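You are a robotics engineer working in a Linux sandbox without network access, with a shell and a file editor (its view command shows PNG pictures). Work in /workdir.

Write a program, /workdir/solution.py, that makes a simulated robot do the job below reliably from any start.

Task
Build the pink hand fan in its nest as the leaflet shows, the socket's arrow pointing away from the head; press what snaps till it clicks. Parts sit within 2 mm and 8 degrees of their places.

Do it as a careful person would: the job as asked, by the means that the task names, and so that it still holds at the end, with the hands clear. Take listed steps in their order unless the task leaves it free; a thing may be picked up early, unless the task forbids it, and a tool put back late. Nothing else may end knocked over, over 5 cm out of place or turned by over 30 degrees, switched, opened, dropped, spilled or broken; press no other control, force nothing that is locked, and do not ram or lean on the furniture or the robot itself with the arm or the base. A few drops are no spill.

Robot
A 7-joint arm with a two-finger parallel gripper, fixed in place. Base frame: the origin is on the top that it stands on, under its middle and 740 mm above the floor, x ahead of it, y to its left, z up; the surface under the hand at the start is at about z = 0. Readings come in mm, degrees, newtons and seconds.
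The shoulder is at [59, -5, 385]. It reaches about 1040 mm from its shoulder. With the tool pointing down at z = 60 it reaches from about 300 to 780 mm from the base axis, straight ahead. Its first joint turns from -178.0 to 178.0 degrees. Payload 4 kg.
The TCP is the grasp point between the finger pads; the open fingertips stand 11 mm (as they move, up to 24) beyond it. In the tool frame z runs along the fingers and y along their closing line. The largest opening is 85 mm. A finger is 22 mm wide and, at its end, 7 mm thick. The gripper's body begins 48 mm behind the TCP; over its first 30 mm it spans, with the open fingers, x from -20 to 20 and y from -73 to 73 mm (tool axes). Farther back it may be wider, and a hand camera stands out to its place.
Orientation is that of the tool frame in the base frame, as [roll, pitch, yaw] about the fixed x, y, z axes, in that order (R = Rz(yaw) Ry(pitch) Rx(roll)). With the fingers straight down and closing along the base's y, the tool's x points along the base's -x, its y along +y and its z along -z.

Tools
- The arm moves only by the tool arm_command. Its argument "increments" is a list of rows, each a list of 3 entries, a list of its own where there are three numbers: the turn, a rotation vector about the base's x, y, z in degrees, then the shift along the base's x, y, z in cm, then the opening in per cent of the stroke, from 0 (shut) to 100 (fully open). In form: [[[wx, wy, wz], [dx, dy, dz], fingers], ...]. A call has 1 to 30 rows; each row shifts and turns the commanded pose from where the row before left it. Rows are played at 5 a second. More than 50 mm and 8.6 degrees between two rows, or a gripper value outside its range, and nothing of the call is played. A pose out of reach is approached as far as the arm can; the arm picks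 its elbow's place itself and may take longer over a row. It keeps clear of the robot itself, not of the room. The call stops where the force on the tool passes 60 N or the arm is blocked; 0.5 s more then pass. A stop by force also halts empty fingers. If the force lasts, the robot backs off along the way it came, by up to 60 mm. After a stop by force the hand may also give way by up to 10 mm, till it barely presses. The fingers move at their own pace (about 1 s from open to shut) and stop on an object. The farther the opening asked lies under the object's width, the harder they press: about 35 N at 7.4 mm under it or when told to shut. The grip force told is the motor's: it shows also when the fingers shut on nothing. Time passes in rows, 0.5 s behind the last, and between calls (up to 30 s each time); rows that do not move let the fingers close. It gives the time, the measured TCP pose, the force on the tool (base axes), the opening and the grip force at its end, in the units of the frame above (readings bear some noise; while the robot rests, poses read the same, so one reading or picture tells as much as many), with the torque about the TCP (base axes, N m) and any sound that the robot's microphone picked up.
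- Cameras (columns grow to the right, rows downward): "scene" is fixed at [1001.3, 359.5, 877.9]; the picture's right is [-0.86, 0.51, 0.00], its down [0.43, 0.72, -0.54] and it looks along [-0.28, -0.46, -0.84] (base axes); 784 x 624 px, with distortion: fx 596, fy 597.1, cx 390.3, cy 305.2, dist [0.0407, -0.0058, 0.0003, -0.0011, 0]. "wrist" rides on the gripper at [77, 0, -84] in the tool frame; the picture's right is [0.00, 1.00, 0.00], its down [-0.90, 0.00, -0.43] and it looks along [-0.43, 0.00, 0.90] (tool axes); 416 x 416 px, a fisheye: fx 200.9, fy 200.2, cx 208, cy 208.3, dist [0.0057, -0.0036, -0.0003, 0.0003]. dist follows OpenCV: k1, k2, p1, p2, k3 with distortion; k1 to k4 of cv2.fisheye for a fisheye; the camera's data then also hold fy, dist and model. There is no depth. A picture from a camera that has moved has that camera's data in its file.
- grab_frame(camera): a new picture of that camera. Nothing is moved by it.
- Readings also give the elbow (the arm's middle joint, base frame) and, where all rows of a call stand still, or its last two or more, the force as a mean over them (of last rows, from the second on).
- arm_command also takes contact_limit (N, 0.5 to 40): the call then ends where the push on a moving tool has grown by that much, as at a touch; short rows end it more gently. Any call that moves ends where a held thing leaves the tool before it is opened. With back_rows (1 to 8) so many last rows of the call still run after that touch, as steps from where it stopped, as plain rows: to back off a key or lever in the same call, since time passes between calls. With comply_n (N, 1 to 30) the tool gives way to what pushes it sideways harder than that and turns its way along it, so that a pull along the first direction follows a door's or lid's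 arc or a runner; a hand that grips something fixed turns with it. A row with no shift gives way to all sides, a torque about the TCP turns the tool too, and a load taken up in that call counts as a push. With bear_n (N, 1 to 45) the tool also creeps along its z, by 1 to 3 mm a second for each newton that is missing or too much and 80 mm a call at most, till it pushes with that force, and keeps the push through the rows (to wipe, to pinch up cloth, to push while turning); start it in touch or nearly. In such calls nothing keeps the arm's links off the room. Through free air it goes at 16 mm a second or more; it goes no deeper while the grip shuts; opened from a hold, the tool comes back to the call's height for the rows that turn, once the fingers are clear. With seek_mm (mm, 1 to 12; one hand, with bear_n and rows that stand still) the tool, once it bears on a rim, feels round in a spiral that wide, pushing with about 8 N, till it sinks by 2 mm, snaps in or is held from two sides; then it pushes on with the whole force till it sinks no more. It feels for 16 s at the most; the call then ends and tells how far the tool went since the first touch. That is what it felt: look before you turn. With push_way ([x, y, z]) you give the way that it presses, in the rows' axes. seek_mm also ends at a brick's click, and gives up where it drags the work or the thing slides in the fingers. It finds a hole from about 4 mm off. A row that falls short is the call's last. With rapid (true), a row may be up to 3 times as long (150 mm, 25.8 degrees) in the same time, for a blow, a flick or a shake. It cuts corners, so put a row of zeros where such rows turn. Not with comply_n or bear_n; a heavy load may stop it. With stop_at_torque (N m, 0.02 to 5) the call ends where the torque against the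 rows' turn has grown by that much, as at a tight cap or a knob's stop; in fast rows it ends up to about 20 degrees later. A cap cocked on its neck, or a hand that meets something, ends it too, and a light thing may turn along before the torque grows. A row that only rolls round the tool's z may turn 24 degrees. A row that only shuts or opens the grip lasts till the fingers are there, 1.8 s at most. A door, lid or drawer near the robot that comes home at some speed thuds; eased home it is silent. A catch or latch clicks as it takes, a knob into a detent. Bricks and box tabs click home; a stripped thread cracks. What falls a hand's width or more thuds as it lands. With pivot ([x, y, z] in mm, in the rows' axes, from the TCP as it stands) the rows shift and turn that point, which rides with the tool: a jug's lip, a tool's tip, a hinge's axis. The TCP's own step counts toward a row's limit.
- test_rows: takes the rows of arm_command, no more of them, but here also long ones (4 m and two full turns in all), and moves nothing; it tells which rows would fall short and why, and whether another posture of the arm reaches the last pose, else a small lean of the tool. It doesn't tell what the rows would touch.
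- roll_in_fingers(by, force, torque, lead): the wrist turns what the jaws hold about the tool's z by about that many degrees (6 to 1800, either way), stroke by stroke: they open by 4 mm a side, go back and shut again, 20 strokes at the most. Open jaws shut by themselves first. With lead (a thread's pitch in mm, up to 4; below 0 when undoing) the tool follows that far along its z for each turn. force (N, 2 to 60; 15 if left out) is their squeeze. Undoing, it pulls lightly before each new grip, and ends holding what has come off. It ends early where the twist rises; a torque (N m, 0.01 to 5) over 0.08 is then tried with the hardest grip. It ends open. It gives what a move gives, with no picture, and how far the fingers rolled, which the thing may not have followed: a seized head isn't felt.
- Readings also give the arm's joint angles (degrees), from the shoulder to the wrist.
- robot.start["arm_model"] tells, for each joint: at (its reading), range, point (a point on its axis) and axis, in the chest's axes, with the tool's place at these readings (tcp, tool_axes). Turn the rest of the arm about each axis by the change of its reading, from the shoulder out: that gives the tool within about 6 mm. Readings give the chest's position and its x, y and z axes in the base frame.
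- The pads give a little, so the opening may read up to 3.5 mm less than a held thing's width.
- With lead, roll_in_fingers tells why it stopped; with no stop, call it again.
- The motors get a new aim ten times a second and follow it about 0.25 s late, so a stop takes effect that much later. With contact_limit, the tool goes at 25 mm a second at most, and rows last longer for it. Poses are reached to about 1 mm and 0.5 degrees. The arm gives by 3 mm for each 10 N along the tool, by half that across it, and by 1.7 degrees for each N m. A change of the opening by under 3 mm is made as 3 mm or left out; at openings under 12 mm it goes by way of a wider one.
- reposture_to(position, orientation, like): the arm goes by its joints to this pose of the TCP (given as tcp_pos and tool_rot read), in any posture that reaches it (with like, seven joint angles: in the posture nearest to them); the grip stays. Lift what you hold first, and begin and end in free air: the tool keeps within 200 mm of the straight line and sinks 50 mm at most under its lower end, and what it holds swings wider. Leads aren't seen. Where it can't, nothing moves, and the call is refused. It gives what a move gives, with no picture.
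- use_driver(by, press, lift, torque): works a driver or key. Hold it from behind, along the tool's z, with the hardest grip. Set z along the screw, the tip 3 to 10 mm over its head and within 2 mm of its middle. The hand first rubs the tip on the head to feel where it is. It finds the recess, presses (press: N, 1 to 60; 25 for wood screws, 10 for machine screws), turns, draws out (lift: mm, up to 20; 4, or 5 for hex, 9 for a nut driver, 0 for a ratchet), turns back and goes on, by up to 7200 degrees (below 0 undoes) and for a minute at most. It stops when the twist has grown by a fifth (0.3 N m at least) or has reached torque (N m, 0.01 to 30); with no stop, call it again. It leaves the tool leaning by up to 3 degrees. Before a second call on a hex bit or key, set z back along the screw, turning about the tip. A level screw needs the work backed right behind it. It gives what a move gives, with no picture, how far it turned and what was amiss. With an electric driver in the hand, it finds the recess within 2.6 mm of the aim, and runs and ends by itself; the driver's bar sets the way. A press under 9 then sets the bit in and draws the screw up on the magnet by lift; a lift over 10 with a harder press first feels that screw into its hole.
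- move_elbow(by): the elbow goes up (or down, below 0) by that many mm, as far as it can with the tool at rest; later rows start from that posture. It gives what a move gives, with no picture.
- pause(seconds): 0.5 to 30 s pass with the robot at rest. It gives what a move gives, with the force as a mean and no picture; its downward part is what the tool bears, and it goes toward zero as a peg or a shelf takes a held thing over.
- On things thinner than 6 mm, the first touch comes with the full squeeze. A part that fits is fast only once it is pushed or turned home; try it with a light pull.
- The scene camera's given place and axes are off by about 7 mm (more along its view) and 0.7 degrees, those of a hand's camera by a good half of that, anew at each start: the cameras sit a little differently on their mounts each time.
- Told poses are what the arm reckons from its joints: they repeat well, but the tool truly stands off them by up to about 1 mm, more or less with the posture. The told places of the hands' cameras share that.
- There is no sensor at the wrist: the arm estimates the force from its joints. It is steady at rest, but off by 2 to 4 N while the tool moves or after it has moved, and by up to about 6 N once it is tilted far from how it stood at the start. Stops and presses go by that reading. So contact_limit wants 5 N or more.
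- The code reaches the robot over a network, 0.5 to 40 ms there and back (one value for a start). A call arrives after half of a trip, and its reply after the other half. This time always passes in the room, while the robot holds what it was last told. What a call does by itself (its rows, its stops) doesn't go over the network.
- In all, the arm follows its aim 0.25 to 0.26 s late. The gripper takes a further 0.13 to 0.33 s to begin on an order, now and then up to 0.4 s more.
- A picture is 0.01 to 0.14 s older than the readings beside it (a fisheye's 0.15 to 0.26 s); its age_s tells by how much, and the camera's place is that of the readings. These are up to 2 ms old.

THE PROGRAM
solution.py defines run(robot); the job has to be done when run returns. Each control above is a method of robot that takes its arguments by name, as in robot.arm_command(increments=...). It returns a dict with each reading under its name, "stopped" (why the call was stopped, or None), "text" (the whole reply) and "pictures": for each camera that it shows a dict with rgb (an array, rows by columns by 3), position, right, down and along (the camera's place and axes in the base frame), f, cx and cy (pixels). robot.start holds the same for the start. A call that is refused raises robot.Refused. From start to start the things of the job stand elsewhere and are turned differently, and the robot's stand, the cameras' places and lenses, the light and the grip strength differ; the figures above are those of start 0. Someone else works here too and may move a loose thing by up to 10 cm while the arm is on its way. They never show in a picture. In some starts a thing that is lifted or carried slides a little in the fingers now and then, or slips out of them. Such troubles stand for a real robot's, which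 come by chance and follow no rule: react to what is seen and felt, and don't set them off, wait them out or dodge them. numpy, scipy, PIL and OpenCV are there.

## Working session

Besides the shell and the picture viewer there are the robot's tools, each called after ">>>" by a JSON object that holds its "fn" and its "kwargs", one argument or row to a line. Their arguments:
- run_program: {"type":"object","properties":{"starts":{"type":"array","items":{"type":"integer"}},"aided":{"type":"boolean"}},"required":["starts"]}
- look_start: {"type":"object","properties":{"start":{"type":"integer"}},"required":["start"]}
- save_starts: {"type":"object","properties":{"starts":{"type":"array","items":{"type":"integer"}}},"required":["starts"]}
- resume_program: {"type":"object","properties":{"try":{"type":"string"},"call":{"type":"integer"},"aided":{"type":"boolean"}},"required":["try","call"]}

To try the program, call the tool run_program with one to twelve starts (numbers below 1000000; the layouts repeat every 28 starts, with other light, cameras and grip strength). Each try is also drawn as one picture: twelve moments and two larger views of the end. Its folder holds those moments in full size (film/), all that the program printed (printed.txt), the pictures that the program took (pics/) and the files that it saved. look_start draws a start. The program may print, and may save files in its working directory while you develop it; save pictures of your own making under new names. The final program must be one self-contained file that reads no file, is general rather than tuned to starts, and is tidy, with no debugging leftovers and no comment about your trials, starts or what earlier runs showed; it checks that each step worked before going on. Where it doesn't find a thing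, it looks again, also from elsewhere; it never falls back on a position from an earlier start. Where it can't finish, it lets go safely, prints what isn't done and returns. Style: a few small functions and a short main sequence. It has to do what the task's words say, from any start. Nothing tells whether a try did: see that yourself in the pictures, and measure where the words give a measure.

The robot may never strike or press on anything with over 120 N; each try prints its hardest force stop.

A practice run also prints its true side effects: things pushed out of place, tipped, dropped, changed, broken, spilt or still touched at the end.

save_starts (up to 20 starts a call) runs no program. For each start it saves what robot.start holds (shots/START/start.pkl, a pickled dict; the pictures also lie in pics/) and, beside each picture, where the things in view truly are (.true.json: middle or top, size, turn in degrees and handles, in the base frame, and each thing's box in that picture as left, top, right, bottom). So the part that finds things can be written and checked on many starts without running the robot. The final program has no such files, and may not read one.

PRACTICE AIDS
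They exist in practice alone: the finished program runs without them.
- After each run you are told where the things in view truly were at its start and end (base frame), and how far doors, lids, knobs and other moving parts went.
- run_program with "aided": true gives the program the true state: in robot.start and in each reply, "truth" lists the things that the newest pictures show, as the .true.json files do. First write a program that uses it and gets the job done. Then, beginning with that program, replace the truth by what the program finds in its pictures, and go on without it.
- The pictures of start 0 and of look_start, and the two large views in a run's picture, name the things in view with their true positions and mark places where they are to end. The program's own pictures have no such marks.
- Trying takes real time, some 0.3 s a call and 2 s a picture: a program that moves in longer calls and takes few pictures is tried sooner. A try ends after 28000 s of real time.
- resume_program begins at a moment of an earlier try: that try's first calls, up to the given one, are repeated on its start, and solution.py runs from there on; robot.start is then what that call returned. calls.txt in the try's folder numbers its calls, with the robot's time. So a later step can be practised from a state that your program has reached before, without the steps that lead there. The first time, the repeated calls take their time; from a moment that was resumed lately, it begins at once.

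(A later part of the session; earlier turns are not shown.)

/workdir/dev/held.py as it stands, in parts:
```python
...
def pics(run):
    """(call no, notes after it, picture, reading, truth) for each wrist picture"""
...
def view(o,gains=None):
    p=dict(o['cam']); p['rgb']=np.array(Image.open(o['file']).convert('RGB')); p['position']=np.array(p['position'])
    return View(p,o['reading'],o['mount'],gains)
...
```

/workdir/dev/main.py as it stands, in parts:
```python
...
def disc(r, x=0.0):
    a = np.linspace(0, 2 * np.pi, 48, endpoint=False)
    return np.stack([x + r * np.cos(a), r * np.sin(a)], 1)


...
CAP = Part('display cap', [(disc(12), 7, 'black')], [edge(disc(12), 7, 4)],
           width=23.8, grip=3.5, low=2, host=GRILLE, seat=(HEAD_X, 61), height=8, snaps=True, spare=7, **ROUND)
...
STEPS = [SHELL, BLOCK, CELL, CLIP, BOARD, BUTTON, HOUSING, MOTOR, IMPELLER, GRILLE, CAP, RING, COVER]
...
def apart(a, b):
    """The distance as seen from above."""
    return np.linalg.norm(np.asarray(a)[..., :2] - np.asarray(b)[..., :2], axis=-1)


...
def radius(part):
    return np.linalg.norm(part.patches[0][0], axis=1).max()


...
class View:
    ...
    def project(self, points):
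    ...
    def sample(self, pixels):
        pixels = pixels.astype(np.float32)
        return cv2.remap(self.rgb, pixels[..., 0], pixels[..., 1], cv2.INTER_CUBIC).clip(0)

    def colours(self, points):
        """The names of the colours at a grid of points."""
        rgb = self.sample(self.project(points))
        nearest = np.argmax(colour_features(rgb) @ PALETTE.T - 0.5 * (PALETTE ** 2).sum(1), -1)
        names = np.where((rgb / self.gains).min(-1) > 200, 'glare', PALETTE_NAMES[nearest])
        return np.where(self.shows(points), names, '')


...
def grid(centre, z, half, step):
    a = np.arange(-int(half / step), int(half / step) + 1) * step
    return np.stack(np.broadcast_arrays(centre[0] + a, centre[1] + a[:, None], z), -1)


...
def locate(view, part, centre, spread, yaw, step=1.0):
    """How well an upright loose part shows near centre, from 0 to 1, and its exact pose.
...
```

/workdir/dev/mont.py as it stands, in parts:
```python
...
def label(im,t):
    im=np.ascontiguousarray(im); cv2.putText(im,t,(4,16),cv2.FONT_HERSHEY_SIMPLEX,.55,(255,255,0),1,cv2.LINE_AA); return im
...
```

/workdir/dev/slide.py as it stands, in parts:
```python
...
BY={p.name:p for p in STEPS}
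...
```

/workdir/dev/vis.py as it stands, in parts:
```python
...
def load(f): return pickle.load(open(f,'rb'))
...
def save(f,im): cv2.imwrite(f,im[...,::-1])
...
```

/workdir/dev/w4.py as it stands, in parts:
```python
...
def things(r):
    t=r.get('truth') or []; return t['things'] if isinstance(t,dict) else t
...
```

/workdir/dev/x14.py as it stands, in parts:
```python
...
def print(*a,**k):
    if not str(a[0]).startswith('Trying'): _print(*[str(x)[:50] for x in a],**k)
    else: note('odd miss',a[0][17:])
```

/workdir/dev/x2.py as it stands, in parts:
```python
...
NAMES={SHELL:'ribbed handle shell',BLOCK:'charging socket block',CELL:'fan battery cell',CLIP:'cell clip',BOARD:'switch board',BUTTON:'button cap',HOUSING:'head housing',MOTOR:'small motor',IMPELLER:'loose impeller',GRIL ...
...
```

```bash
cd /workdir; sed -n 900,1200p dev/main.py; cat dev/x14.py; cat dev/dbg.py
```

```text
            shape, pose = found[0]
            if apart(pose, guess) < 15:
                return shape, pose
            guess = pose

    def guesses(self, part):
        """Places to look at, each with how well the part has to show there. Takes new overviews as needed."""
        if self.hint is not None:
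            yield self.hint, 0.47
        if not self.upsets:
            yield from ((pose, 0.47) for pose in self.stock[part])
        for z, turn, need in ((150, 0, 0.47), (190, 25, 0.35), (150, -25, 0.35)):
            views = self.survey(z, turn)
            yield from ((pose, need) for pose in candidates(views, part, need - 0.08))
            self.upsets = max(self.upsets, z > 150)
            for view in views * bool(self.upsets):
                yield from ((pose, need) for _, pose in self.strays(view, part, view.origin, 200)[:2])

    def find(self, part):
        """The shape in which a loose part lies, and its pose."""
        for guess, need in self.guesses(part):
            found = self.inspect(part, guess, need)
            if found:
                self.hint, self.lie = found[1], found[1][3] + 50 * found[0].fallen
                return found
        raise Failed(f'the {part.name} was not found')

    def grasp(self, part, pose, hold, deeper=0.0):
        """Grips a part, as much deeper than planned as the fingers get, and returns the hold that it truly has."""
        arm, hold, room = self.arm, raised(hold, self.level), part.room
        hand = hand_for(pose, hold)
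        deeper = 8 if part.ledge and not hold[4] else deeper
        arm.travel(raised(hand, part.height - part.grip + 6), gap=part.width + room, rest=0)
        arm.touch(hand, 6 if deeper else 8, deeper)
        if arm.tcp[2] > hand[2] + 2 and room > 8 and not part.fallen:   # a tray's rim may be in the way
            note('odd narrow', part.name, arm.tcp - hand[:3])
            arm.move(raised(hand, to=arm.tcp[2] + 3), part.width + room / 2 - 1, rest=1)
            arm.touch(hand, 6 if deeper else 8, deeper)
        if arm.tcp[2] < hand[2] + (12 if part.fallen else 2):
            arm.move(0, rest=1)
            note('grasp', part.name, arm.tcp - hand[:3], arm.reading['finger_gap'], arm.reading['ft_force'])
            if arm.reading['finger_gap'] < 5:
                self.empty.append(pose)
            elif part.fallen:
                part.width = arm.reading['finger_gap']
            if abs(arm.reading['finger_gap'] - part.width) < (4 if part.period and wrap(hold[3], 180) else 2.5):
                self.empty.clear()
                return hold + [*turned(turned(arm.tcp - hand[:3], -hand[3]) * [1, 0, 1], hold[3]), 0, 0]
        note('odd grasp', part.name, arm.tcp - hand[:3], arm.reading['finger_gap'])
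        arm.move(part.width + room, raised(arm.pose, to=max(LOOK_Z, arm.pose[2] + 20)))
        raise Missed(f'the {part.name} could not be gripped')

    def holds(self, part):
        return self.arm.gap == 0 and self.arm.reading['finger_gap'] > part.width - 4

    def clearance(self, part, start, goal):
        """The height at which a part passes over the loose parts and what is built on its way."""
        way = np.linspace(start[:2], goal[:2], 30)
        passed = [other for other in self.built
                  if apart(way, self.seat(other)).min() < radius(other) + radius(part) + 10]
        return 7 + max([LOOSE_TOP] + [other.seat[1] + other.height for other in passed])

    def carry(self, part, hold, place):
        """Carries the held part to above a place, or lets it down where it is if it can't get there."""
        arm, hand = self.arm, hand_for(place, hold)
        top = self.clearance(part, arm.tip, hand) + hold[2] + 11 * abs(np.sin(np.radians(hold[4])))
        top = max(top, arm.pose[2] + 15)
        arrived = (arm.move(raised(arm.pose, 12), raised(arm.pose, to=top), step=15)
                   and arm.travel(raised(hand, to=top), top, step=25))
        note('carried', part.name, arm.reading['stopped'], arm.reading['finger_gap'])
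        if not arrived or not self.holds(part):
            self.hint = np.array([*arm.tip, arm.pose[3] - hold[3]])
            if self.holds(part):
                arm.touch(raised(arm.pose, to=hold[2] - 3), 6)
                self.let_go()
            raise Lost(f'the {part.name} was lost on its way')

    def let_go(self, spare=4.0):
        arm, held = self.arm, self.arm.reading['finger_gap']
        arm.move(held + spare, rest=2)
        if arm.reading['finger_gap'] < held + 0.8:   # the gripper may leave out a small step
            note('odd open', held, arm.reading['finger_gap'])
            arm.move(held + spare + 2.5, rest=3)
        arm.move(raised(arm.pose, 12), raised(arm.pose, 30), step=12)

    def set_down(self, part, hold, place):
        self.carry(part, hold, place)
        self.hint = place
        self.arm.touch(hand_for(place, hold), 6, beyond=36 if part.fallen else 6)
        self.let_go()

    def free_place(self, part, yaw, holds=None):
        """A place near the nest with room around the part, which the arm reaches well with each of those holds."""
        ground = 'tray' if part is BOARD else 'table'   # the board has the table's colour
        points = grid(self.nest, TRAY_FLOOR * (ground == 'tray'), 240, 2)
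        free = self.arm.look_at(self.nest, self.nest[3], 150, setback=65).colours(points) == ground
        free = cv2.medianBlur(np.uint8(np.pad(free[2:-2, 2:-2], 2)), 3)
        room = 2 * cv2.distanceTransform(free, cv2.DIST_L2, 5)
        value = np.minimum(room, part.width / 2 + (50 if holds else 30)) - 0.1 * apart(points, self.nest)
        for hold, z in product(holds or [hand_at([0, 0, part.grip], 0, 0, part.width)], (0, 100)):
            value[~reachable(hand_for(np.array([0, 0, z, yaw]), hold), 30, points)] -= 100
        best = np.unravel_index(value.argmax(), value.shape)
        note('free place', turned(points[best] - self.nest[:3], -self.nest[3]), room[best], value[best])
        return np.array([*points[best], yaw])

    def fetch(self, part, pose, place, deeper=0.0):
        """Brings a part that lies awkwardly to a place where it can be taken for fitting."""
        self.set_down(part, self.grasp(part, pose, any_stance(part, pose), deeper), place)

    def roll_over(self, part, shape, pose):
        """Brings a fallen part to a free place or, once it lies there, rolls it over by swinging the hand."""
        arm, leans = self.arm, (-62, 46) if part.flat else (-55, 38)
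        lying = hand_at([7, 0, shape.grip + 9], 0, leans[0], shape.width)
        standing = hand_at([0, 0, max(np.ptp(shape.patches[0][0][:, 0]) / 2 - 7, 10)], 0, leans[1], shape.width)
        if self.bench is None:
            yaw = self.nest[3] + 180 * (abs(wrap(self.nest[3] - bearing(self.nest))) > 45)
            self.bench = self.free_place(shape, yaw, (lying, standing))
        self.lie = self.bench[3]
        pose[3] = self.lie + wrap(pose[3] - self.lie, 180)
        if apart(pose, self.bench) > 35 or part.long:
            self.upsets = 1
            return self.fetch(shape, pose, self.bench)
        if abs(pose[3] - self.lie) > 25:
            self.fetch(shape, pose, self.bench)
            pose = self.bench
        arm.travel(within_reach([*pose[:2], LOOK_Z, pose[3], 0]))
        self.grasp(shape, pose, lying)
        self.set_down(shape, standing, self.bench)
        arm.move(within_reach([*arm.pose[:2], 130, arm.pose[3], 0]))
        self.upsets, self.rolls = 1, self.rolls + 1
        self.lie += 90 * (self.rolls % 4 == 3)

    def seat(self, part):
        frame = self.frames.get(part.host, self.nest)
        return np.array([*placed([part.seat[0], 0, part.seat[1]], frame), frame[3]])

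    def insert(self, part, hand):
        """Lowers the held part into its seat, feeling for it if need be. Returns whether it may be let go."""
        arm, hand = self.arm, raised(hand, part.slide)

        def stuck(by=3.2):
            return self.holds(part) and not arm.clicked and (arm.tcp[2] > hand[2] + by or apart(arm.tcp, hand) > 4.5)

        arm.touch(hand, beyond=0 if part.slide else 8)
        note('touch', part.name, turned(arm.tcp - hand[:3], -self.nest[3]))
        if stuck(3.2 if part.snaps else 1.5):
            arm.seek(22 if part.firm else 12)
            note('odd sought', part.name, turned(arm.tcp - hand[:3], -self.nest[3]))
            if part.slide and arm.tcp[2] < hand[2]:
                arm.move(raised(arm.pose, to=hand[2]))
        if part.firm and self.holds(part) and not arm.clicked and not stuck():
            arm.push(25)
            note('push', part.name, turned(arm.tcp - hand[:3], -self.nest[3]), arm.clicked)
        return not stuck(1.5 if part.slide else 3.2)

    def press(self, part, force):
        """Presses on the part in its seat with the fingertips. Returns how far it stands above its place."""
        arm, (gap, height) = self.arm, part.feel or (0, part.height)
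        hand = hand_at(self.seat(part)[:3] + [0, 0, height], arm.pose[3], 0, gap)
        arm.travel(raised(hand, 15), hand[2] + 15, gap)
        arm.touch(raised(hand, self.level), beyond=8)
        if arm.tcp[2] < hand[2] + 5:
            arm.push(force)
        proud = arm.tcp[2] - hand[2] - self.level
        note('pressed', part.name, proud)
        arm.move(raised(arm.pose, 20))
        return proud

    def align(self, host):
        """Measures how a part sits, as others go into it."""
        seat = self.seat(host)
        view = self.arm.look_at(seat, seat[3], LOOK_Z + 10 * (host is not SHELL), setback=max(host.setback, 20))
        pose, _, share = refine([view], host, seat, (0, 1, 3) if host.period else (0, 1), reaches=(3, 2, 1.5))
        note('check', host.name, turned(pose - seat, -seat[3]), share)
        if share < 0.6 or apart(pose, seat) > 2.5:
            pose = seat
        self.frames[host] = np.array([*(pose[:2] - turned([host.seat[0], 0], pose[3])), 0, pose[3]])

    def deliver(self, part):
        """Takes a loose part to its seat and returns True or, where that can't be done yet, lays it ready."""
        (shape, pose), seat = self.find(part), self.seat(part)
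        if shape is not part:
            return self.roll_over(part, shape, pose)
        hold = stance(part, [pose, seat], part.turns, part.lean)
        if hold is None:
            return self.fetch(part, pose, self.free_place(part, seat[3] if part.faces else pose[3]))
        hold = self.grasp(part, pose, hold)
        if part.long and not ends_right(self.arm.look(), part, pose):
            note('odd ends', part.name)
            self.let_go()
            raise Missed(f'the {part.name} was no longer where it had been seen')
        self.carry(part, hold, seat)
        hook(self, part, hold, seat)
        if not self.insert(part, hand_for(seat, hold)):
            note('odd put back', part.name)
            self.set_down(part, hold, pose)
            raise Missed(f'the {part.name} stuck above its seat')
        self.let_go(part.spare)
        return True

    def settle(self, part):
        """Presses home a part that was left at its seat. If it stands proud, takes it out again."""
        self.hint = None
        proud = 0 if part.snaps and self.arm.clicked else self.press(part, 35 if part.snaps else 10)
        if self.arm.clicked if part.snaps else abs(proud) < (2.5 if part is SHELL else 1.4):
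            self.level += proud * (part is SHELL)
            return self.built.append(part)
        note('odd take out', part.name, proud)
        if proud > -1.4 or part is HOUSING:   # the fingertips miss the rim of a housing that is cocked
            pose = self.seat(part) + [0, 0, proud + part.slide, 0]
            place = self.free_place(part, pose[3]) if self.bench is None else np.array([*self.bench[:3], pose[3]])
            self.fetch(replace(part, room=part.spare + 2), pose, place, max(proud, 0))
        raise Missed(f'the {part.name} was not in its place')

    def fit(self, part):
        """Works on a part till it is home."""
        if part.host in self.built[-1:] or part is COVER:
            self.align(part.host)
        self.lie = self.nest[3] if self.upsets else self.lie
        self.hint = self.bench = None
        self.upsets = self.rolls = misses = 0
        self.arm.clicked = missed = False
        before = self.nest_views()
        for _ in range(24):
            try:
                fallen, missed = missed and self.on_nest(part, before), False
                if fallen and apart(fallen[1], self.seat(part)) > 5:
                    self.roll_over(part, *fallen)
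                elif fallen or self.deliver(part):
                    return self.settle(part)
            except Missed as trouble:
                print(f'Trying again, as {trouble}.')
                misses, missed = misses + 1, True
                self.upsets = 1 if isinstance(trouble, Lost) else self.upsets + (self.upsets > 0 or misses > 2)
        raise Failed(f'the {part.name} would not go home')

    def withdraw(self):
        """Lets down what the hand may still hold, and takes the hand clear of the work."""
        arm = self.arm
        if arm.gap == 0 and arm.reading['finger_gap'] > 2:
            arm.touch(raised(arm.pose, to=arm.tcp[2] - arm.tip[2] + 2), 6)
            self.let_go()
        arm.move(within_reach(raised(arm.pose, to=200)))


def run(robot):
    builder = Builder(robot)
    try:
        builder.calibrate(builder.find_nest())
        builder.take_stock()
        for part in STEPS:
            builder.fit(part)
        print('The fan is built.')
    except (Failed, robot.Refused) as trouble:
        print(f'Not done, as {trouble}. Still to fit: ' + ', '.join(part.name for part in STEPS[len(builder.built):]))
    builder.withdraw()

_carry=Builder.carry; _DONE=set(); _RNG=[]
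_NAMES={SHELL:'ribbed handle shell',BLOCK:'charging socket block',CELL:'fan battery cell',CLIP:'cell clip',BOARD:'switch board',BUTTON:'button cap',HOUSING:'head housing',MOTOR:'small motor',IMPELLER:'loose impeller',GRILLE:'front grille',CAP:'display cap',RING:'front ring',COVER:'handle cover'}
def _truth(b,name):
    for l in b.robot.log[::-1]:
        if l[0]!='note':
            t=l[3].get('truth') or []; t=t['things'] if isinstance(t,dict) else t
            for x in t:
                if x['name']==name: return np.r_[np.round(turned(np.array(x['centre'])-b.nest[:3],-b.nest[3])),x['tilt']]
def carry(b,part,hold,place):
    """lets go of each listed part once, moving, on the last stretch before its seat"""
    if not _RNG: _RNG.append(np.random.default_rng(int(abs(b.robot.start['tcp_pos'][0])*10)+_SEED))
    rng=_RNG[0]; arm=b.arm
    if part in _PARTS and part not in _DONE and apart(place,b.seat(part))<1 and rng.random()<_SHARE:
        _DONE.add(part)
        hand=hand_for(place,hold); top=max(b.clearance(part,arm.tip,hand)+hold[2],arm.pose[2]+15)
        arm.move(raised(arm.pose,12),raised(arm.pose,to=top),step=15)
        u=(hand-arm.pose)[:2]; u/=np.linalg.norm(u); d=rng.uniform(*_RANGE)
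        p=raised(hand,to=top); p[:2]-=u*(d+28); q=p.copy(); q[:2]+=u*50
        arm.move(within_reach(p),step=25); arm.move(part.width+8,within_reach(q),step=12,rest=6); arm.gap=0
        note('odd dropped',part.name,d)
        b.hint=np.array([*arm.tip,arm.pose[3]-hold[3]])
        raise Lost('x')
    return _carry(b,part,hold,place)
Builder.carry=carry
_on=Builder.on_nest
def on_nest(b,part,before):
    r=_on(b,part,before); note('odd truth',part.name,_truth(b,_NAMES[part])); return r
Builder.on_nest=on_nest
_print=print
def print(*a,**k):
    if not str(a[0]).startswith('Trying'): _print(*[str(x)[:50] for x in a],**k)
    else: note('odd miss',a[0][17:])

import time as _time, pickle as _pickle, traceback as _tb
_LOG=[]; _ROBOT=[None]; _T0=_time.process_time()
def _fmt(a):
    if isinstance(a,Part): return a.name
    if isinstance(a,View): return '<view>'
    if isinstance(a,(float,np.floating)): return f'{a:.2f}'
    if isinstance(a,(np.ndarray,list,tuple)):
        try: return '['+' '.join(f'{v:.1f}' if abs(v)>=100 else f'{v:.2f}' for v in np.ravel(np.array(a,float)))+']'
        except Exception: return str(a)
    return str(a)
_LINES=[]
def note(*a):
    r=_ROBOT[0]; _LINES.append(f'{r.n if r else 0:4d} '+' '.join(_fmt(x) for x in a))
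    if r is None: print(_LINES[-1])
    else: r.log.append(('note',r.n,[x.name if isinstance(x,Part) else None if isinstance(x,View) else str(x) if isinstance(x,Exception) else x for x in a]))
class _Spy:
    def __init__(s,robot): s._r=robot; s.start=robot.start; s.Refused=robot.Refused; s.n=0; s.log=[]
    def __getattr__(s,name):
        f=getattr(s._r,name)
        def call(**k):
            out=f(**k); s.n+=1
            s.log.append((name,s.n,k,{a:b for a,b in out.items() if a!='pictures'}))
            t=out['text']; st=out['stopped']
            if st and 'by as much as was asked' not in st: note('STOP',st[:200])
            if 'heard' in t: note('HEARD',t.partition('heard')[2].split('\n')[0][:60])
            if 'out of reach' in t: note('REACH')
            return out
        return call
_run=run
def run(robot):
    r=_ROBOT[0]=_Spy(robot)
    try: _run(r)
    except Exception: print(_tb.format_exc()[-900:])
    finally:
        _LINES.append(f'cpu {_time.process_time()-_T0:.0f}')
        open('log.txt','w').write('\n'.join(_LINES)+'\n'); _pickle.dump(r.log,open('log.pkl','wb'))
def hook(*a): pass
```

```bash
cd /workdir; sed -n '/odd dropped display cap/,$p' runs/057_start150/log.txt | cut -c1-200 | head -70; echo; sed -n '/odd dropped front grille/,$p' runs/057_start157/log.txt | cut -c1-200 | head -120
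```

```text
 303 odd dropped display cap 36.81
 303 odd miss x.
 307 odd nest display cap 14
 307 odd truth display cap [160.0 5.00 4.00 0.00]
 309 fit display cap 0.00 [613.4 132.8 0.00 0.00]
 309 odd strays display cap [615.4 146.8 0.00 90.00 34.00 32.00]
 311 fit display cap 0.42 [611.6 147.3 0.00 90.00]
 311 odd strays display cap [611.3 142.4 0.00 82.50 34.83 25.05]
 313 free place [60.00 112.0 0.00] 64.00 49.82
 316 grasp display cap [2.28 -0.62 6.56] 0.00 [0.80 -1.10 11.70]
 316 odd grasp display cap [2.28 -0.62 6.56] 0.00
 317 odd miss the display cap could not be gripped.
 322 odd nest display cap 26
 322 odd truth display cap [160.0 -4.00 4.00 0.00]
 324 fit display cap 0.30 [620.5 145.9 0.00 270.0]
 324 odd strays display cap
 334 fit display cap 0.45 [620.5 147.1 0.00 270.0]
 334 odd strays display cap [622.0 148.0 0.00 262.5 31.47 32.51]
 337 grasp display cap [3.75 0.45 12.76] 0.00 [1.30 -2.60 6.20]
 337 odd grasp display cap [3.75 0.45 12.76] 0.00
 338 odd miss the display cap could not be gripped.
 342 odd nest display cap 5
 342 odd truth display cap [160.0 -4.00 4.00 0.00]
 344 fit display cap 0.29 [620.8 146.9 0.00 270.0]
 344 odd strays display cap [622.0 146.5 0.00 270.0 35.00 36.00]
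 347 grasp display cap [7.25 0.15 12.52] 0.00 [5.10 0.70 3.90]
 347 odd grasp display cap [7.25 0.15 12.52] 0.00
 348 odd miss the display cap could not be gripped.
 352 odd nest display cap 23
 352 odd truth display cap [160.0 -4.00 4.00 0.00]
 354 fit display cap 0.40 [620.2 146.0 0.00 270.0]
 354 odd strays display cap
 362 fit display cap 0.00 [620.9 -71.65 0.00 0.00]
 362 odd strays display cap
 368 candidate display cap 0.35 [503.2 -59.98 0.00 0.00]
 368 candidate display cap 0.31 [518.7 -63.02 0.00 0.00]
 370 fit display cap 0.26 [517.4 -29.43 0.00 270.0]
 370 odd strays display cap
 372 fit display cap 0.21 [516.0 -30.22 0.00 270.0]
 372 odd strays display cap
 374 fit display cap 0.22 [515.3 -28.50 0.00 270.0]
 374 odd strays display cap
 381 candidate display cap 0.35 [622.8 142.5 0.00 0.00]
 381 candidate display cap 0.27 [514.4 -54.30 0.00 0.00]
 384 fit display cap 0.40 [620.3 146.2 0.00 270.0]
 384 odd strays display cap
 386 fit display cap 0.25 [514.7 -56.02 0.00 270.0]
 386 odd strays display cap [559.9 -9.30 0.00 180.0 5.00 30.00]
 388 fit display cap 0.00 [524.9 -27.30 0.00 0.00]
 388 odd strays display cap
 390 fit display cap 0.00 [613.1 -71.11 0.00 0.00]
 390 odd strays display cap
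 392 fit display cap 0.00 [615.1 -71.11 0.00 0.00]
 392 odd strays display cap
cpu 56

 267 odd dropped front grille 12.87
 267 odd miss x.
 271 odd nest front grille 5 [144.6 52.66]
 271 odd lies [151.4 49.80 0.00 8.26] [44.30 58.99] 1.50
 271 odd truth front grille [161.0 48.00 12.00 172.0]
 273 free place [69.96 124.0 0.00] 74.69 60.46
 276 grasp front grille [-0.50 -0.45 0.34] 49.90 [0.70 0.60 3.10]
 278 carried front grille None 49.90
 283 fit front grille 0.58 [589.7 -82.49 0.00 270.0]
 285 odd narrow front grille [0.28 0.59 2.75]
 287 odd grasp front grille [0.48 -0.51 3.15] 29.10
 288 odd miss the front grille could not be gripped.
 292 odd nest front grille 68
 292 odd truth front grille [80.00 125.0 4.00 180.0]
 294 fit front grille 0.61 [589.7 -82.93 0.00 270.0]
 294 odd strays front grille [589.7 -82.99 0.00 270.0 51.00 52.00] [589.7 -82.93 0.00 270.0 52.00 52.00]
 298 grasp front grille [0.37 1.00 0.66] 50.40 [0.30 -1.30 3.40]
 300 carried front grille None 50.40
 306 fit front grille 0.62 [592.6 -110.1 0.00 270.0]
 308 fit front grille 0.63 [592.4 -110.2 0.00 270.0]
 311 grasp front grille [0.32 -0.66 -0.35] 24.40 [-2.20 -2.40 3.10]
 313 carried front grille None 24.40
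 314 touch front grille [0.85 0.22 0.30]
 319 pressed front grille 0.23
 322 check front grille [0.70 0.24 0.00 0.00] 1.00
 328 fit display cap 0.63 [699.0 82.47 4.00 89.98]
 331 grasp display cap [0.11 -0.27 0.44] 23.90 [-0.20 0.00 1.20]
 334 odd dropped display cap 15.18
 334 odd miss x.
 338 odd nest display cap 47
 338 odd truth display cap [171.0 11.00 4.00 0.00]
 340 fit display cap 0.00 [751.2 -108.2 0.00 0.00]
 340 odd strays display cap
 346 candidate display cap 0.52 [704.5 6.78 0.00 0.00]
 348 fit display cap 0.43 [703.7 8.53 0.00 89.98]
 348 odd strays display cap
 350 fit display cap 0.36 [703.9 8.45 0.00 89.98]
 350 odd strays display cap
 356 candidate display cap 0.55 [703.4 10.74 0.00 0.00]
 356 candidate display cap 0.36 [613.5 -202.0 0.00 0.00]
 358 fit display cap 0.35 [703.3 8.52 0.00 89.98]
 358 odd strays display cap
 360 fit display cap 0.22 [613.9 -208.3 0.00 89.98]
 360 odd strays display cap
 362 fit display cap 0.38 [704.0 9.01 0.00 89.98]
 362 odd strays display cap [704.0 9.01 0.00 89.98 24.00 24.00]
 364 odd narrow display cap [0.49 -0.31 9.44]
 366 odd grasp display cap [-0.01 -0.01 9.84] 29.10
 367 odd miss the display cap could not be gripped.
 371 odd nest display cap 26
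 371 odd truth display cap [171.0 11.00 4.00 0.00]
 373 fit display cap 0.38 [703.8 8.63 0.00 89.98]
 373 odd strays display cap
 379 candidate display cap 0.53 [703.4 6.90 0.00 0.00]
 381 fit display cap 0.34 [703.6 8.82 0.00 89.98]
 381 odd strays display cap
 383 fit display cap 0.39 [703.2 8.75 0.00 89.98]
 383 odd strays display cap
 389 candidate display cap 0.49 [704.3 7.58 0.00 0.00]
 389 candidate display cap 0.35 [610.7 -201.5 0.00 0.00]
 391 fit display cap 0.44 [704.1 8.98 0.00 89.98]
 391 odd strays display cap [704.1 8.98 0.00 89.98 24.00 24.00]
 393 odd narrow display cap [0.49 0.32 9.34]
 395 odd grasp display cap [0.29 0.12 9.84] 28.90
 396 odd miss the display cap could not be gripped.
 400 odd nest display cap 5
 400 odd truth display cap [171.0 11.00 4.00 0.00]
 402 fit display cap 0.39 [703.2 8.66 0.00 89.98]
 402 odd strays display cap [773.6 18.98 0.00 89.98 6.00 21.00]
 404 fit display cap 0.00 [766.6 25.98 0.00 0.00]
 404 odd strays display cap
 410 candidate display cap 0.42 [703.6 6.99 0.00 0.00]
 412 fit display cap 0.43 [703.9 8.81 0.00 89.98]
 412 odd strays display cap
 414 fit display cap 0.43 [703.5 9.07 0.00 89.98]
 414 odd strays display cap
 420 candidate display cap 0.54 [704.0 7.59 0.00 0.00]
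 420 candidate display cap 0.35 [613.3 -203.4 0.00 0.00]
 422 fit display cap 0.47 [704.1 8.91 0.00 89.98]
 422 odd strays display cap [704.1 8.91 0.00 89.98 24.00 24.00]
 424 odd narrow display cap [-0.01 0.29 9.34]
 426 odd grasp display cap [-0.21 0.19 10.14] 29.10
 427 odd miss the display cap could not be gripped.
 431 odd nest display cap 8
 431 odd truth display cap [171.0 11.00 4.00 0.00]
 433 fit display cap 0.38 [703.8 8.80 0.00 89.98]
 433 odd strays display cap [701.6 2.91 0.00 97.48 23.33 34.75]
 435 free place [63.96 116.0 0.00] 68.00 54.13
 438 grasp display cap [-0.55 -0.81 -0.51] 23.70 [-1.00 0.70 1.90]
 440 carried display cap None 23.70
 445 fit display cap 0.43 [597.9 -95.73 0.00 270.0]
 445 odd strays display cap [597.8 -95.04 0.00 270.0 24.00 22.00]
 449 grasp display cap [-0.45 -0.25 0.27] 23.70 [1.10 -1.10 0.70]
 450 STOP stopped in row 4: the held thing left the tool; the commanded pose is now the measured one
 450 carried display cap stopped in row 4: the held thing left the tool; the commanded pose is now the measured one 0.00
 450 odd miss the display cap was lost on its way.
 453 odd unwind True
 458 odd nest display cap 8
 458 odd truth display cap [69.00 118.0 4.00 0.00]
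 460 fit display cap 0.40 [595.6 -94.28 0.00 270.0]
 460 odd strays display cap [596.3 -93.81 0.00 270.0 24.00 24.00]
 464 grasp display cap [-0.23 -0.85 -0.22] 23.90 [1.70 -1.60 -0.60]
 466 carried display cap None 23.90
 472 fit display cap 0.38 [596.8 -108.4 0.00 270.0]
 472 odd strays display cap [595.3 -107.9 0.00 330.0 18.49 22.82]
 475 grasp display cap [1.48 -0.23 2.03] 17.70 [-1.10 0.90 2.70]
 477 carried display cap None 17.70
 484 grasp display cap [-0.05 -0.14 -0.03] 23.10 [0.60 -2.10 -0.70]
 486 carried display cap None 23.10
 492 fit display cap 0.50 [599.4 -106.2 0.00 270.0]
 495 grasp display cap [0.01 0.21 0.44] 23.70 [0.50 1.50 -0.10]
 497 carried display cap None 23.70
 498 touch display cap [0.93 0.28 0.80]
 503 HEARD : snap
 503 pressed display cap -0.22
 510 fit front ring 0.84 [619.2 160.0 4.00 89.98]
 513 grasp front ring [0.14 -0.17 -0.16] 57.70 [0.50 -0.20 -0.40]
 516 odd dropped front ring 41.86
 516 odd miss x.
 520 odd nest front ring 8 [143.9 43.62]
```

```bash
cd /workdir; sed -n '/odd nest button cap 8/,$p' runs/057_start148/log.txt | cut -c1-200 | head -60; echo; sed -n '/odd dropped button cap/,$p' runs/057_start144/log.txt | cut -c1-200 | head -50; cat dev/ds.py dev/t8.py; ls runs/057_start144
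```

```text
 136 odd nest button cap 8
 136 odd truth button cap [-233.0 -11.00 10.00 0.00]
 138 fit button cap 0.00 [587.5 -376.3 0.00 0.00]
 140 fit button cap 0.00 [587.4 -378.7 0.00 0.00]
 146 candidate button cap 0.66 [758.9 259.7 4.00 0.00]
 146 candidate button cap 0.64 [678.4 -346.8 4.00 0.00]
 148 fit button cap 0.00 [746.9 248.7 0.00 0.00]
 150 fit button cap 0.82 [677.2 -347.1 4.00 88.33]
 153 grasp button cap [-0.75 0.32 -0.32] 12.20 [0.70 0.50 1.40]
 156 odd dropped button cap 8.46
 156 odd miss x.
 160 odd nest button cap 29 [23.10 -0.79]
 160 odd lies [25.07 -0.47 23.00 35.75] [17.30 14.41] 39.50
 160 odd truth button cap [25.00 -1.00 45.00 119.0]
 162 free place [54.16 105.9 0.00] 57.97 45.31
 165 grasp button cap [-0.28 -0.83 5.20] 14.10 [-3.80 -0.10 10.20]
 167 carried button cap None 12.20
 172 fit button cap 0.56 [555.3 -52.87 0.00 270.1]
 172 odd strays button cap
 178 candidate button cap 0.63 [554.3 -52.58 0.00 0.00]
 178 candidate button cap 0.63 [758.9 259.8 4.00 0.00]
 180 fit button cap 0.58 [555.0 -52.91 0.00 270.1]
 183 grasp button cap [0.71 -0.09 0.48] 11.50 [1.30 1.20 2.10]
 185 carried button cap None 11.50
 186 touch button cap [0.15 -1.98 2.30]
 187 push button cap [0.15 -4.08 -0.20] False
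 192 pressed button cap -8.02
 193 odd take out button cap -8.02
 193 odd miss the button cap was not in its place.
 197 odd nest button cap 11 [29.28 -13.30] [17.13 4.90]
 197 odd lies [31.98 -14.00 5.00 180.0] [19.00 16.02] 39.50
 197 odd truth button cap [36.00 -16.00 43.00 92.00]
 200 STOP stopped in row 2: the held thing left the tool; the commanded pose is now the measured one
 200 grasp button cap [3.51 -0.37 9.33] 0.00 [0.50 1.40 2.50]
 200 odd grasp button cap [3.51 -0.37 9.33] 0.00
 201 odd miss the button cap could not be gripped.
 205 odd nest button cap 35
 205 odd truth button cap [35.00 -10.00 44.00 90.00]
 211 candidate button cap 0.68 [757.9 260.1 4.00 0.00]
 214 fit button cap 0.64 [760.2 257.9 4.00 270.1]
 214 odd strays button cap
 221 candidate button cap 0.75 [757.3 258.7 4.00 0.00]
 221 candidate button cap 0.31 [561.6 -289.0 4.00 0.00]
 224 fit button cap 0.55 [759.4 259.2 4.00 270.1]
 224 odd strays button cap
 226 fit button cap 0.20 [563.3 -284.8 4.00 270.1]
 226 odd strays button cap
 233 candidate button cap 0.70 [758.9 259.7 4.00 0.00]
 233 candidate button cap 0.43 [559.9 -281.0 4.00 0.00]
 236 fit button cap 0.41 [756.6 261.5 4.00 270.1]
 236 odd strays button cap
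 238 fit button cap 0.18 [562.7 -285.3 4.00 270.1]
 238 odd strays button cap
cpu 44

 181 odd dropped button cap 36.37
 181 odd miss x.
 185 odd nest button cap 32
 185 odd truth button cap [11.00 -91.00 7.00 118.0]
 187 fit button cap 0.00 [514.9 -217.2 0.00 0.00]
 187 odd strays button cap
 193 candidate button cap 0.66 [502.8 -142.0 0.00 0.00]
 195 fit button cap 0.50 [504.7 -144.0 0.00 187.0]
 198 grasp button cap [-0.06 -0.35 -0.12] 11.30 [-0.80 -1.20 3.00]
 200 carried button cap None 11.30
 201 touch button cap [-0.50 0.17 2.90]
 202 push button cap [-0.60 0.17 -3.20] False
 207 pressed button cap -3.52
 208 odd take out button cap -3.52
 208 odd miss the button cap was not in its place.
 212 odd nest button cap 41
 212 odd truth button cap [25.00 -2.00 44.00 93.00]
 224 candidate button cap 0.41 [260.1 -166.2 4.00 0.00]
 226 fit button cap 0.00 [268.1 -170.2 0.00 0.00]
 226 odd strays button cap
 233 candidate button cap 0.41 [262.4 -165.0 4.00 0.00]
 236 fit button cap 0.00 [267.4 -171.0 0.00 0.00]
 236 odd strays button cap
cpu 42
exec(open("dev/slide.py").read().split("\nif __na"+"me__")[0])
def note(*a): pass
def dataset(pattern,tag):
    for run in sorted(glob.glob(f'runs/{pattern}*')):
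        if not os.path.exists(run+'/log.pkl'): continue
        P=pics(run); g=view(P[0]).gains
        for o in tagged(P,tag):
            n=[n for n in o['notes'] if n[0]==tag][0]; part=BY[n[1]]; t=things(o).get(NAMES[part])
            tp=None
            if t:
                tp=np.array([*t['centre'],t['yaw']],float)
                if part is HOUSING: tp[:2]+=turned([10,0],tp[3])
            yield run[5:],o,n,part,tp,(lambda o=o,g=g:view(o,g))
def residuals(v,part,p):
    out=[]
    for k,rows in enumerate(part.edges):
        own,px,ac=measure_edge(v,rows,p,2.5)
        if not len(own): out.append([np.nan]*4); continue
        P=placed(own,p); r=((px-v.project(P))*ac).sum(1)
        i=np.argmin(np.linalg.norm(own[:,None,:2]-rows[None,:,:2],axis=-1),1); n=np.c_[turned(rows[i,2:4],p[3]),0*r]
        g=((v.project(P+n)-v.project(P))*ac).sum(1)
        q=np.round(np.arctan2(rows[i,3],rows[i,2])/(np.pi/2))%4
        out.append([np.median((r/g)[q==j]) if (q==j).any() else np.nan for j in range(4)])
    return out
def overlay(v,part,p,half=22,k=6):
    c=v.project(p[:3]+[0,0,part.height/2]); x0,y0=c-half
    M=np.array([[k,0,-x0*k],[0,k,-y0*k]]); im=cv2.warpAffine(v.rgb.clip(0,255).astype(np.uint8),M,(2*half*k,)*2,flags=cv2.INTER_CUBIC)
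    for rows in part.edges:
        for q in v.project(edge_points(v,rows,p)[0]): cv2.circle(im,tuple(np.int32((q-[x0,y0])*k)),1,(255,255,0),-1)
    return im
exec(open('dev/ds.py').read())
run=sys.argv[1]; P=pics(run); nest=[l[2][1] for l in load(run+'/log.pkl') if l[0]=='note' and l[2][0]=='calibrated'][0]
ims=[]
for o in P:
    if o['n'] in map(int,sys.argv[2:]):
        v=view(o); c=v.project(placed([HEAD_X,0,55],nest)); h=60; k=3.3
        M=np.array([[k,0,-(c[0]-h)*k],[0,k,-(c[1]-h)*k]]); ims.append(label(cv2.warpAffine(v.picture['rgb'],M,(int(2*h*k),)*2,flags=cv2.INTER_CUBIC),str(o['n'])))
save('dev/o.png',mgrid(ims,3))
calls.txt
film
film.png
log.pkl
log.txt
pics
printed.txt
solution.py
```

```bash
cd /workdir; sed -n 1,60p dev/slide.py | cut -c1-220; cat dev/ed.py; ls runs | cut -d_ -f1 | uniq -c | tr '\n' ' '
```

```text
exec(open("dev/held.py").read().split("\nif __na"+"me__")[0])
NAMES={SHELL:'ribbed handle shell',BLOCK:'charging socket block',CELL:'fan battery cell',CLIP:'cell clip',BOARD:'switch board',BUTTON:'button cap',HOUSING:'head housing',MOTOR:'small motor',IMPELLER:'loose impeller',GRIL
BY={p.name:p for p in STEPS}
def things(o):
    t=o.get('truth') or []; t=t['things'] if isinstance(t,dict) else t
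    return {x['name']:x for x in t}
def inhand(r,part):
    t=things(r).get(NAMES[part])
    if t is None: return None
    R=Rot.from_euler('xyz',r['tool_rot'],degrees=True)
    return np.r_[turned(np.array(t['centre'])-r['tcp_pos'],-r['tool_rot'][2]),t.get('tilt',0),r['finger_gap']]
if __name__=='__main__':
  for run in sorted(os.path.dirname(f) for f in glob.glob(f"runs/{sys.argv[1]}*/log.pkl")):
    L=load(run+'/log.pkl'); R={l[1]:l[3] for l in L if l[0]=='arm_command'}; g=None; out=[]; k=0
    for l in L:
        if l[0]=='note' and l[2][0]=='grasp': g=l[1]
        if l[0]=='note' and l[2][0]=='carried':
            part=BY[l[2][1]]; a,b=inhand(R[g],part),inhand(R[l[1]],part); k+=1
            if a is None or b is None: continue
            d=b-a
            if abs(d[:3]).max()>1.7 or abs(d[3])>2:
                e=things(R[l[1]])[NAMES[part]]
                out.append(f'#{k} @{l[1]} {part.name} {np.round(d,1).tolist()}'+(f" DROP z{e['centre'][2]} tilt{e.get('tilt')}" if d[2]<-9 else ''))
    print(run[5:],k,*out)
s=open('dev/main.py').read()
def rep(a,b):
    global s
    assert s.count(a)>=1,a
    s=s.replace(a,b)
def between(a,b,new):
    global s
    i=s.index(a); j=s.index(b,i); s=s[:i]+new+s[j:]
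import atexit
def done(): open('dev/main.py','w').write(s)
      1 002       1 004       1 005       1 006       1 007       1 008       1 009       1 010       1 011       1 012       1 013       1 014       1 015       3 016       6 017       1 018      10 019       8 020      10 021       1 022       1 023       2 024       4 025       4 026       4 027       1 028       2 029      11 030       4 031       3 032      12 033       3 034      12 035      12 036       3 037       4 038       6 039      12 040       3 041       2 042      10 043       6 044      10 045       8 046      12 047       3 048       8 049      10 050      10 051       4 052      12 053      12 054       6 055      12 056       8 057 
```

```bash
cd /workdir; cat > dev/t9.py <<'EOF'
exec(open('dev/ds.py').read())
import collections
rows=[]
for pat in ('04','05'):
  for run in sorted(glob.glob(f'runs/{pat}*')):
    if not os.path.exists(run+'/log.pkl'): continue
    L=load(run+'/log.pkl'); R={l[1]:l[3] for l in L if l[0]!='note'}
    for l in L:
        if l[0]=='note' and l[2][0]=='fit' and l[2][3] is not None:
            part=BY[l[2][1]]; t=things(R[l[1]]).get(NAMES[part])
            if t is None: continue
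            if apart(np.array(t['centre']),l[2][3])>12: continue
            rows.append((part.name,run[5:],l[1],round(float(l[2][2]),2),t.get('tilt',0),round(float(l[2][3][2]))))
for name in [p.name for p in STEPS]:
    print(name)
    for lab,f in (('up tray',lambda r:r[4]<12 and r[5]>0),('up table',lambda r:r[4]<12 and r[5]==0),('tilted',lambda r:12<=r[4]<165),('flipped',lambda r:r[4]>=165)):
        q=np.sort([r[3] for r in rows if r[0]==name and f(r)])
        if len(q): print('   ',lab,len(q),np.round(np.percentile(q,[0,10,50,90,100]),2))
import pickle; pickle.dump(rows,open('dev/fits.pkl','wb'))
EOF
python3 dev/t9.py
```

```text
handle shell
    up tray 101 [0.85 0.87 0.92 0.95 0.98]
socket block
    up tray 58 [0.7  0.76 0.84 0.89 0.91]
    up table 39 [0.65 0.7  0.74 0.78 0.93]
battery cell
    up tray 20 [0.83 0.85 0.92 0.95 0.96]
    up table 88 [0.49 0.8  0.9  0.93 0.96]
    tilted 38 [0.48 0.81 0.9  0.93 0.95]
    flipped 11 [0.68 0.7  0.75 0.89 0.89]
cell clip
    up tray 65 [0.56 0.72 0.78 0.85 0.88]
    up table 3 [0.47 0.51 0.68 0.69 0.69]
    tilted 12 [0.27 0.34 0.54 0.79 0.82]
    flipped 4 [0.5  0.53 0.6  0.71 0.76]
switch board
    up tray 58 [0.62 0.65 0.69 0.72 0.75]
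    up table 11 [0.22 0.25 0.56 0.74 0.83]
    tilted 10 [0.   0.16 0.3  0.46 0.47]
button cap
    up tray 60 [0.66 0.78 0.84 0.9  0.93]
    up table 26 [0.   0.   0.79 0.9  0.91]
    tilted 21 [0.39 0.49 0.58 0.72 0.76]
    flipped 1 [0.69 0.69 0.69 0.69 0.69]
head housing
    up tray 156 [0.73 0.82 0.87 0.89 0.9 ]
    up table 34 [0.   0.59 0.81 0.85 0.86]
    tilted 70 [0.   0.19 0.24 0.29 0.33]
    flipped 1 [0.01 0.01 0.01 0.01 0.01]
motor
    up tray 70 [0.91 0.92 0.94 0.95 0.96]
    up table 49 [0.87 0.91 0.93 0.95 0.97]
    tilted 40 [0.   0.19 0.28 0.38 0.41]
impeller
    up tray 65 [0.15 0.79 0.82 0.83 0.85]
    up table 9 [0.   0.69 0.9  0.91 0.92]
    tilted 3 [0.   0.   0.   0.27 0.34]
    flipped 2 [0. 0. 0. 0. 0.]
front grille
    up tray 74 [0.6  0.79 0.84 0.9  0.93]
    up table 17 [0.   0.   0.62 0.66 0.71]
    tilted 13 [0.   0.   0.25 0.46 0.49]
    flipped 6 [0.   0.   0.57 0.58 0.59]
display cap
    up tray 84 [0.45 0.53 0.66 0.74 0.78]
    up table 34 [0.   0.33 0.42 0.59 0.7 ]
    tilted 1 [0.38 0.38 0.38 0.38 0.38]
    flipped 18 [0.37 0.4  0.56 0.64 0.73]
front ring
    up tray 79 [0.51 0.83 0.86 0.87 0.89]
    up table 14 [0.72 0.73 0.78 0.83 0.83]
    tilted 8 [0.14 0.23 0.34 0.58 0.76]
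    flipped 4 [0.25 0.3  0.43 0.48 0.5 ]
handle cover
    up tray 51 [0.75 0.78 0.81 0.85 0.89]
```

```bash
cd /workdir; cat > dev/t10.py <<'EOF'
exec(open('dev/ds.py').read())
import pickle
rows=pickle.load(open('dev/fits.pkl','rb'))
name=sys.argv[1]; sel=eval('lambda r:'+sys.argv[2]); part=BY[name]
rs=[r for r in rows if r[0]==name and sel(r)]
seen=set(); out=[]
for r in rs:
    if (r[1],r[4]) in seen and len(rs)>16: continue
    seen.add((r[1],r[4])); out.append(r)
ims=[]
cols={'table':(0,120,60),'tray':(0,100,255),'pink':(255,150,150),'navy':(0,0,140),'teal':(0,220,220),'green':(0,255,0),'black':(0,0,0),'grey':(160,160,160),'brass':(255,200,0),'glare':(255,255,255),'':(90,0,0)}
for r in out[:16]:
    P=pics('runs/'+r[1]); g=view(P[0]).gains
    o=[o for o in P if o['n']==r[2]][0]; v=view(o,g); t=things(o)[NAMES[part]]
    pts=grid(np.array(t['centre']),t['centre'][2]+3,radius(part)+14,(radius(part)+14)/70)
    a=v.sample(v.project(pts)).clip(0,255).astype(np.uint8); n=v.colours(pts)
    b=np.array([[cols[x] for x in row] for row in n],np.uint8)
    ims.append(label(np.hstack([np.clip(a*1.5,0,255).astype(np.uint8),b]),f'{r[1][:3]}.{r[1][9:]} q{r[3]} t{r[4]}'))
save('dev/o.png',mgrid(ims,4))
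EOF
python3 dev/t10.py 'display cap' 'r[5]==0'
```

```text
(no output)
```

View /workdir/dev/o.png

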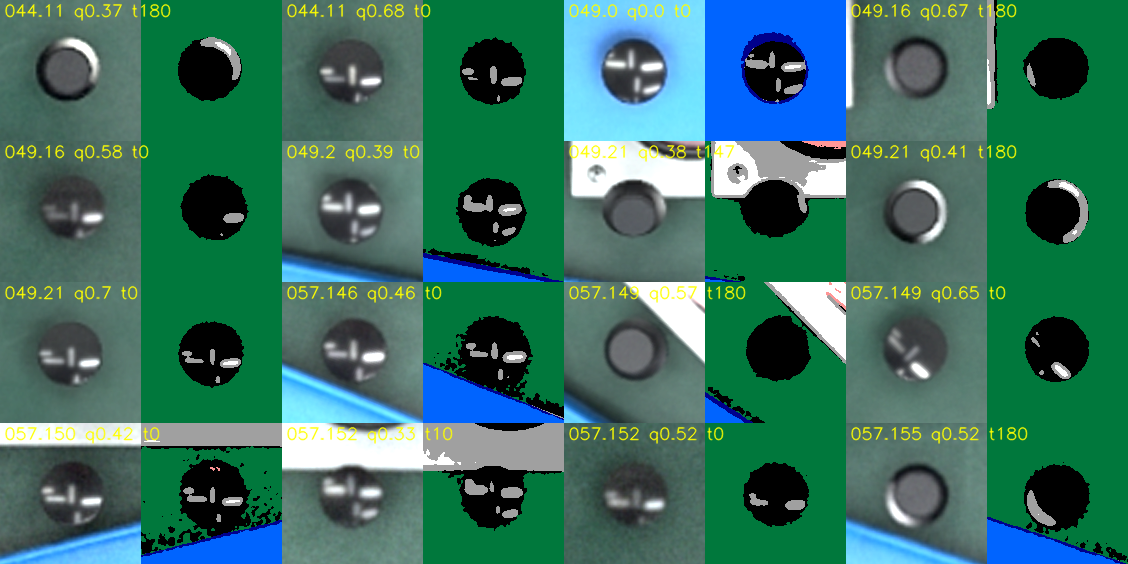

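```bash
cd /workdir; python3 dev/t10.py 'button cap' 'r[5]==0 or r[4]>12'; cp dev/o.png dev/o1.png; python3 - <<'EOF'
import pickle
rows=pickle.load(open('dev/fits.pkl','rb'))
print([(r[1][:3]+'.'+r[1][9:],r[2],r[3],r[4]) for r in rows if r[0]=='button cap' and (r[5]==0 or r[4]>12)])
EOF
sed -n '/odd dropped front ring/,$p' runs/057_start157/log.txt | cut -c1-200 | head -50
```

```text
[('040.59', 114, 0.9, 0), ('040.60', 116, 0.89, 0), ('040.61', 103, 0.0, 0), ('043.17', 114, 0.91, 0), ('043.46', 143, 0.88, 0), ('044.11', 199, 0.72, 0), ('044.2', 372, 0.72, 98), ('044.2', 379, 0.67, 98), ('044.2', 386, 0.73, 98), ('044.2', 393, 0.69, 98), ('044.2', 400, 0.76, 98), ('044.2', 413, 0.57, 90), ('044.2', 433, 0.66, 0), ('044.2', 443, 0.73, 0), ('044.2', 457, 0.85, 0), ('044.2', 469, 0.64, 90), ('044.2', 484, 0.67, 90), ('044.2', 496, 0.69, 180), ('044.32', 239, 0.55, 90), ('044.32', 246, 0.49, 90), ('044.32', 254, 0.39, 90), ('044.32', 264, 0.47, 90), ('050.70', 114, 0.82, 0), ('050.73', 110, 0.0, 0), ('050.73', 112, 0.0, 0), ('050.73', 136, 0.88, 0), ('050.74', 114, 0.82, 0), ('051.87', 114, 0.89, 0), ('051.88', 116, 0.91, 0), ('057.144', 175, 0.91, 0), ('057.144', 195, 0.5, 118), ('057.146', 171, 0.6, 0), ('057.148', 172, 0.56, 90), ('057.148', 180, 0.58, 90), ('057.150', 159, 0.0, 0), ('057.150', 171, 0.77, 0), ('057.152', 158, 0.67, 90), ('057.152', 168, 0.65, 92), ('057.152', 195, 0.55, 90), ('057.152', 222, 0.66, 125), ('057.152', 265, 0.5, 0), ('057.155', 159, 0.56, 90), ('057.155', 188, 0.58, 90), ('057.155', 227, 0.51, 0), ('057.155', 229, 0.57, 0), ('057.155', 239, 0.63, 0), ('057.157', 161, 0.81, 0), ('057.157', 181, 0.85, 0)]
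 516 odd dropped front ring 41.86
 516 odd miss x.
 520 odd nest front ring 8 [143.9 43.62]
 520 odd lies [147.6 50.21 0.00 67.50] [32.49 39.34] 1.50
 520 odd truth front ring [148.0 26.00 16.00 22.00]
 522 free place [65.96 118.0 0.00] 70.00 56.15
 525 grasp front ring [1.41 -2.45 15.37] 7.30 [-2.60 -2.20 7.60]
 527 carried front ring None 6.50
 532 fit front ring 0.81 [625.9 -121.3 0.00 270.0]
 534 fit front ring 0.82 [626.0 -121.5 0.00 270.0]
 537 grasp front ring [-0.07 0.22 -0.06] 57.20 [1.20 1.30 -0.50]
 539 carried front ring None 57.20
 540 touch front ring [0.33 0.72 0.70]
 545 HEARD : snap
 545 pressed front ring 0.31
 548 check handle shell [0.10 -0.26 0.00 -0.18] 0.99
 554 fit handle cover 0.85 [588.2 -385.9 4.00 87.71]
 557 grasp handle cover [0.16 -0.24 0.24] 40.00 [-0.30 -0.30 -1.30]
 558 ends handle cover 1.00 0.00
 560 carried handle cover None 40.00
 561 touch handle cover [-0.52 -0.99 6.70]
 562 STOP stopped in row 3: it sank and bears again, or is held from two sides; the commanded pose is now the measured one
 562 HEARD : snap
 562 odd sought handle cover [0.67 1.11 0.90]
cpu 59
```

View /workdir/dev/o1.png

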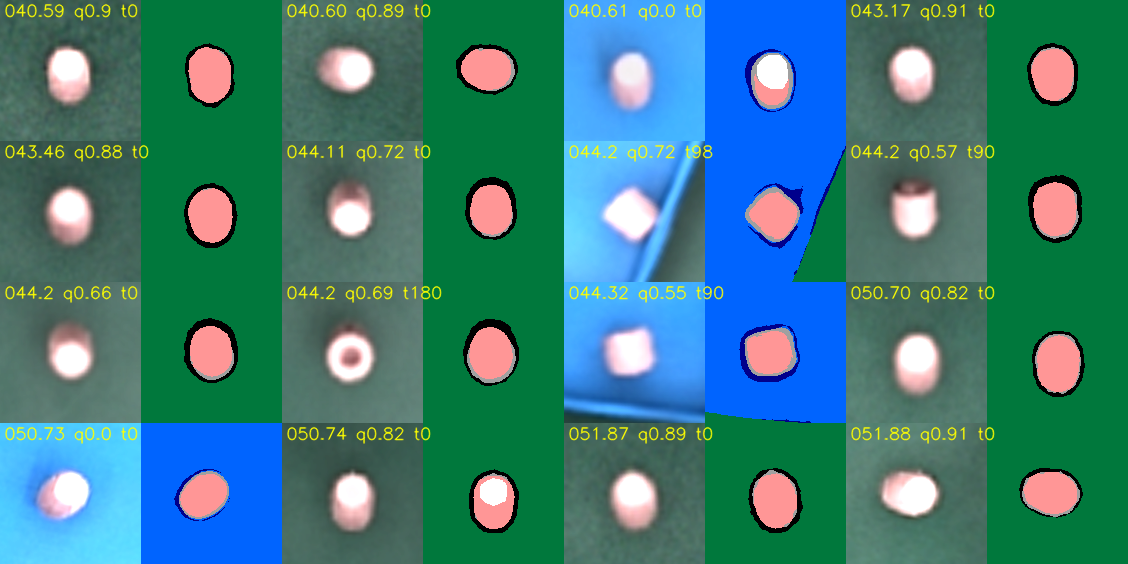

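```bash
cd /workdir; cat > dev/t11.py <<'EOF'
exec(open('dev/ds.py').read())
import pickle
rows=pickle.load(open('dev/fits.pkl','rb'))
rs=[r for r in rows if r[0]=='display cap']
old=list(CAP.patches)
alts=[old,[(disc(12),7,'black'),(disc(9.5),7,'black grey')],[(disc(12),7,'black grey'),(disc(12),7,'black grey')][:1]]
res=[]; cache={}
for r in rs:
    if r[1] not in cache:
        cache={r[1]:pics('runs/'+r[1])}
    P=cache[r[1]]; g=view(P[0]).gains
    o=[o for o in P if o['n']==r[2]][0]; v=view(o,g); t=things(o)[NAMES[CAP]]
    q=[]
    for a in alts:
        CAP.patches=a
        qq,p=locate(v,CAP,np.array(t['centre']),35,0); q+=[qq, apart(p,np.array(t['centre']))]
    res.append((r,q))
for lab,f in (('up tray',lambda r:r[4]<12 and r[5]>0),('up table',lambda r:r[4]<12 and r[5]==0),('flipped',lambda r:r[4]>=140)):
    Q=np.array([q for r,q in res if f(r)]); print(lab,len(Q)); print(np.round(np.percentile(Q,[0,10,50,90,100],axis=0),2).T)
EOF
python3 dev/t11.py
```

```text
up tray 84
[[0.4  0.52 0.67 0.74 0.78]
 [0.13 0.27 0.66 1.24 1.58]
 [0.   0.   0.41 0.49 0.57]
 [0.   0.24 0.7  2.24 3.16]
 [0.54 0.65 0.86 0.9  0.92]
 [0.13 0.27 0.66 1.24 1.58]]
up table 34
[[0.26 0.36 0.44 0.61 0.7 ]
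 [0.28 0.56 0.85 1.24 1.58]
 [0.28 0.36 0.43 0.56 0.64]
 [0.28 0.55 0.84 1.38 2.03]
 [0.28 0.42 0.52 0.72 0.91]
 [0.28 0.56 0.85 1.24 1.6 ]]
flipped 19
[[0.22 0.37 0.54 0.64 0.74]
 [0.04 0.57 1.01 1.61 1.81]
 [0.   0.2  0.41 0.46 0.49]
 [0.   0.6  1.11 1.65 2.24]
 [0.24 0.47 0.62 0.67 0.79]
 [0.03 0.61 1.03 1.61 1.81]]
```

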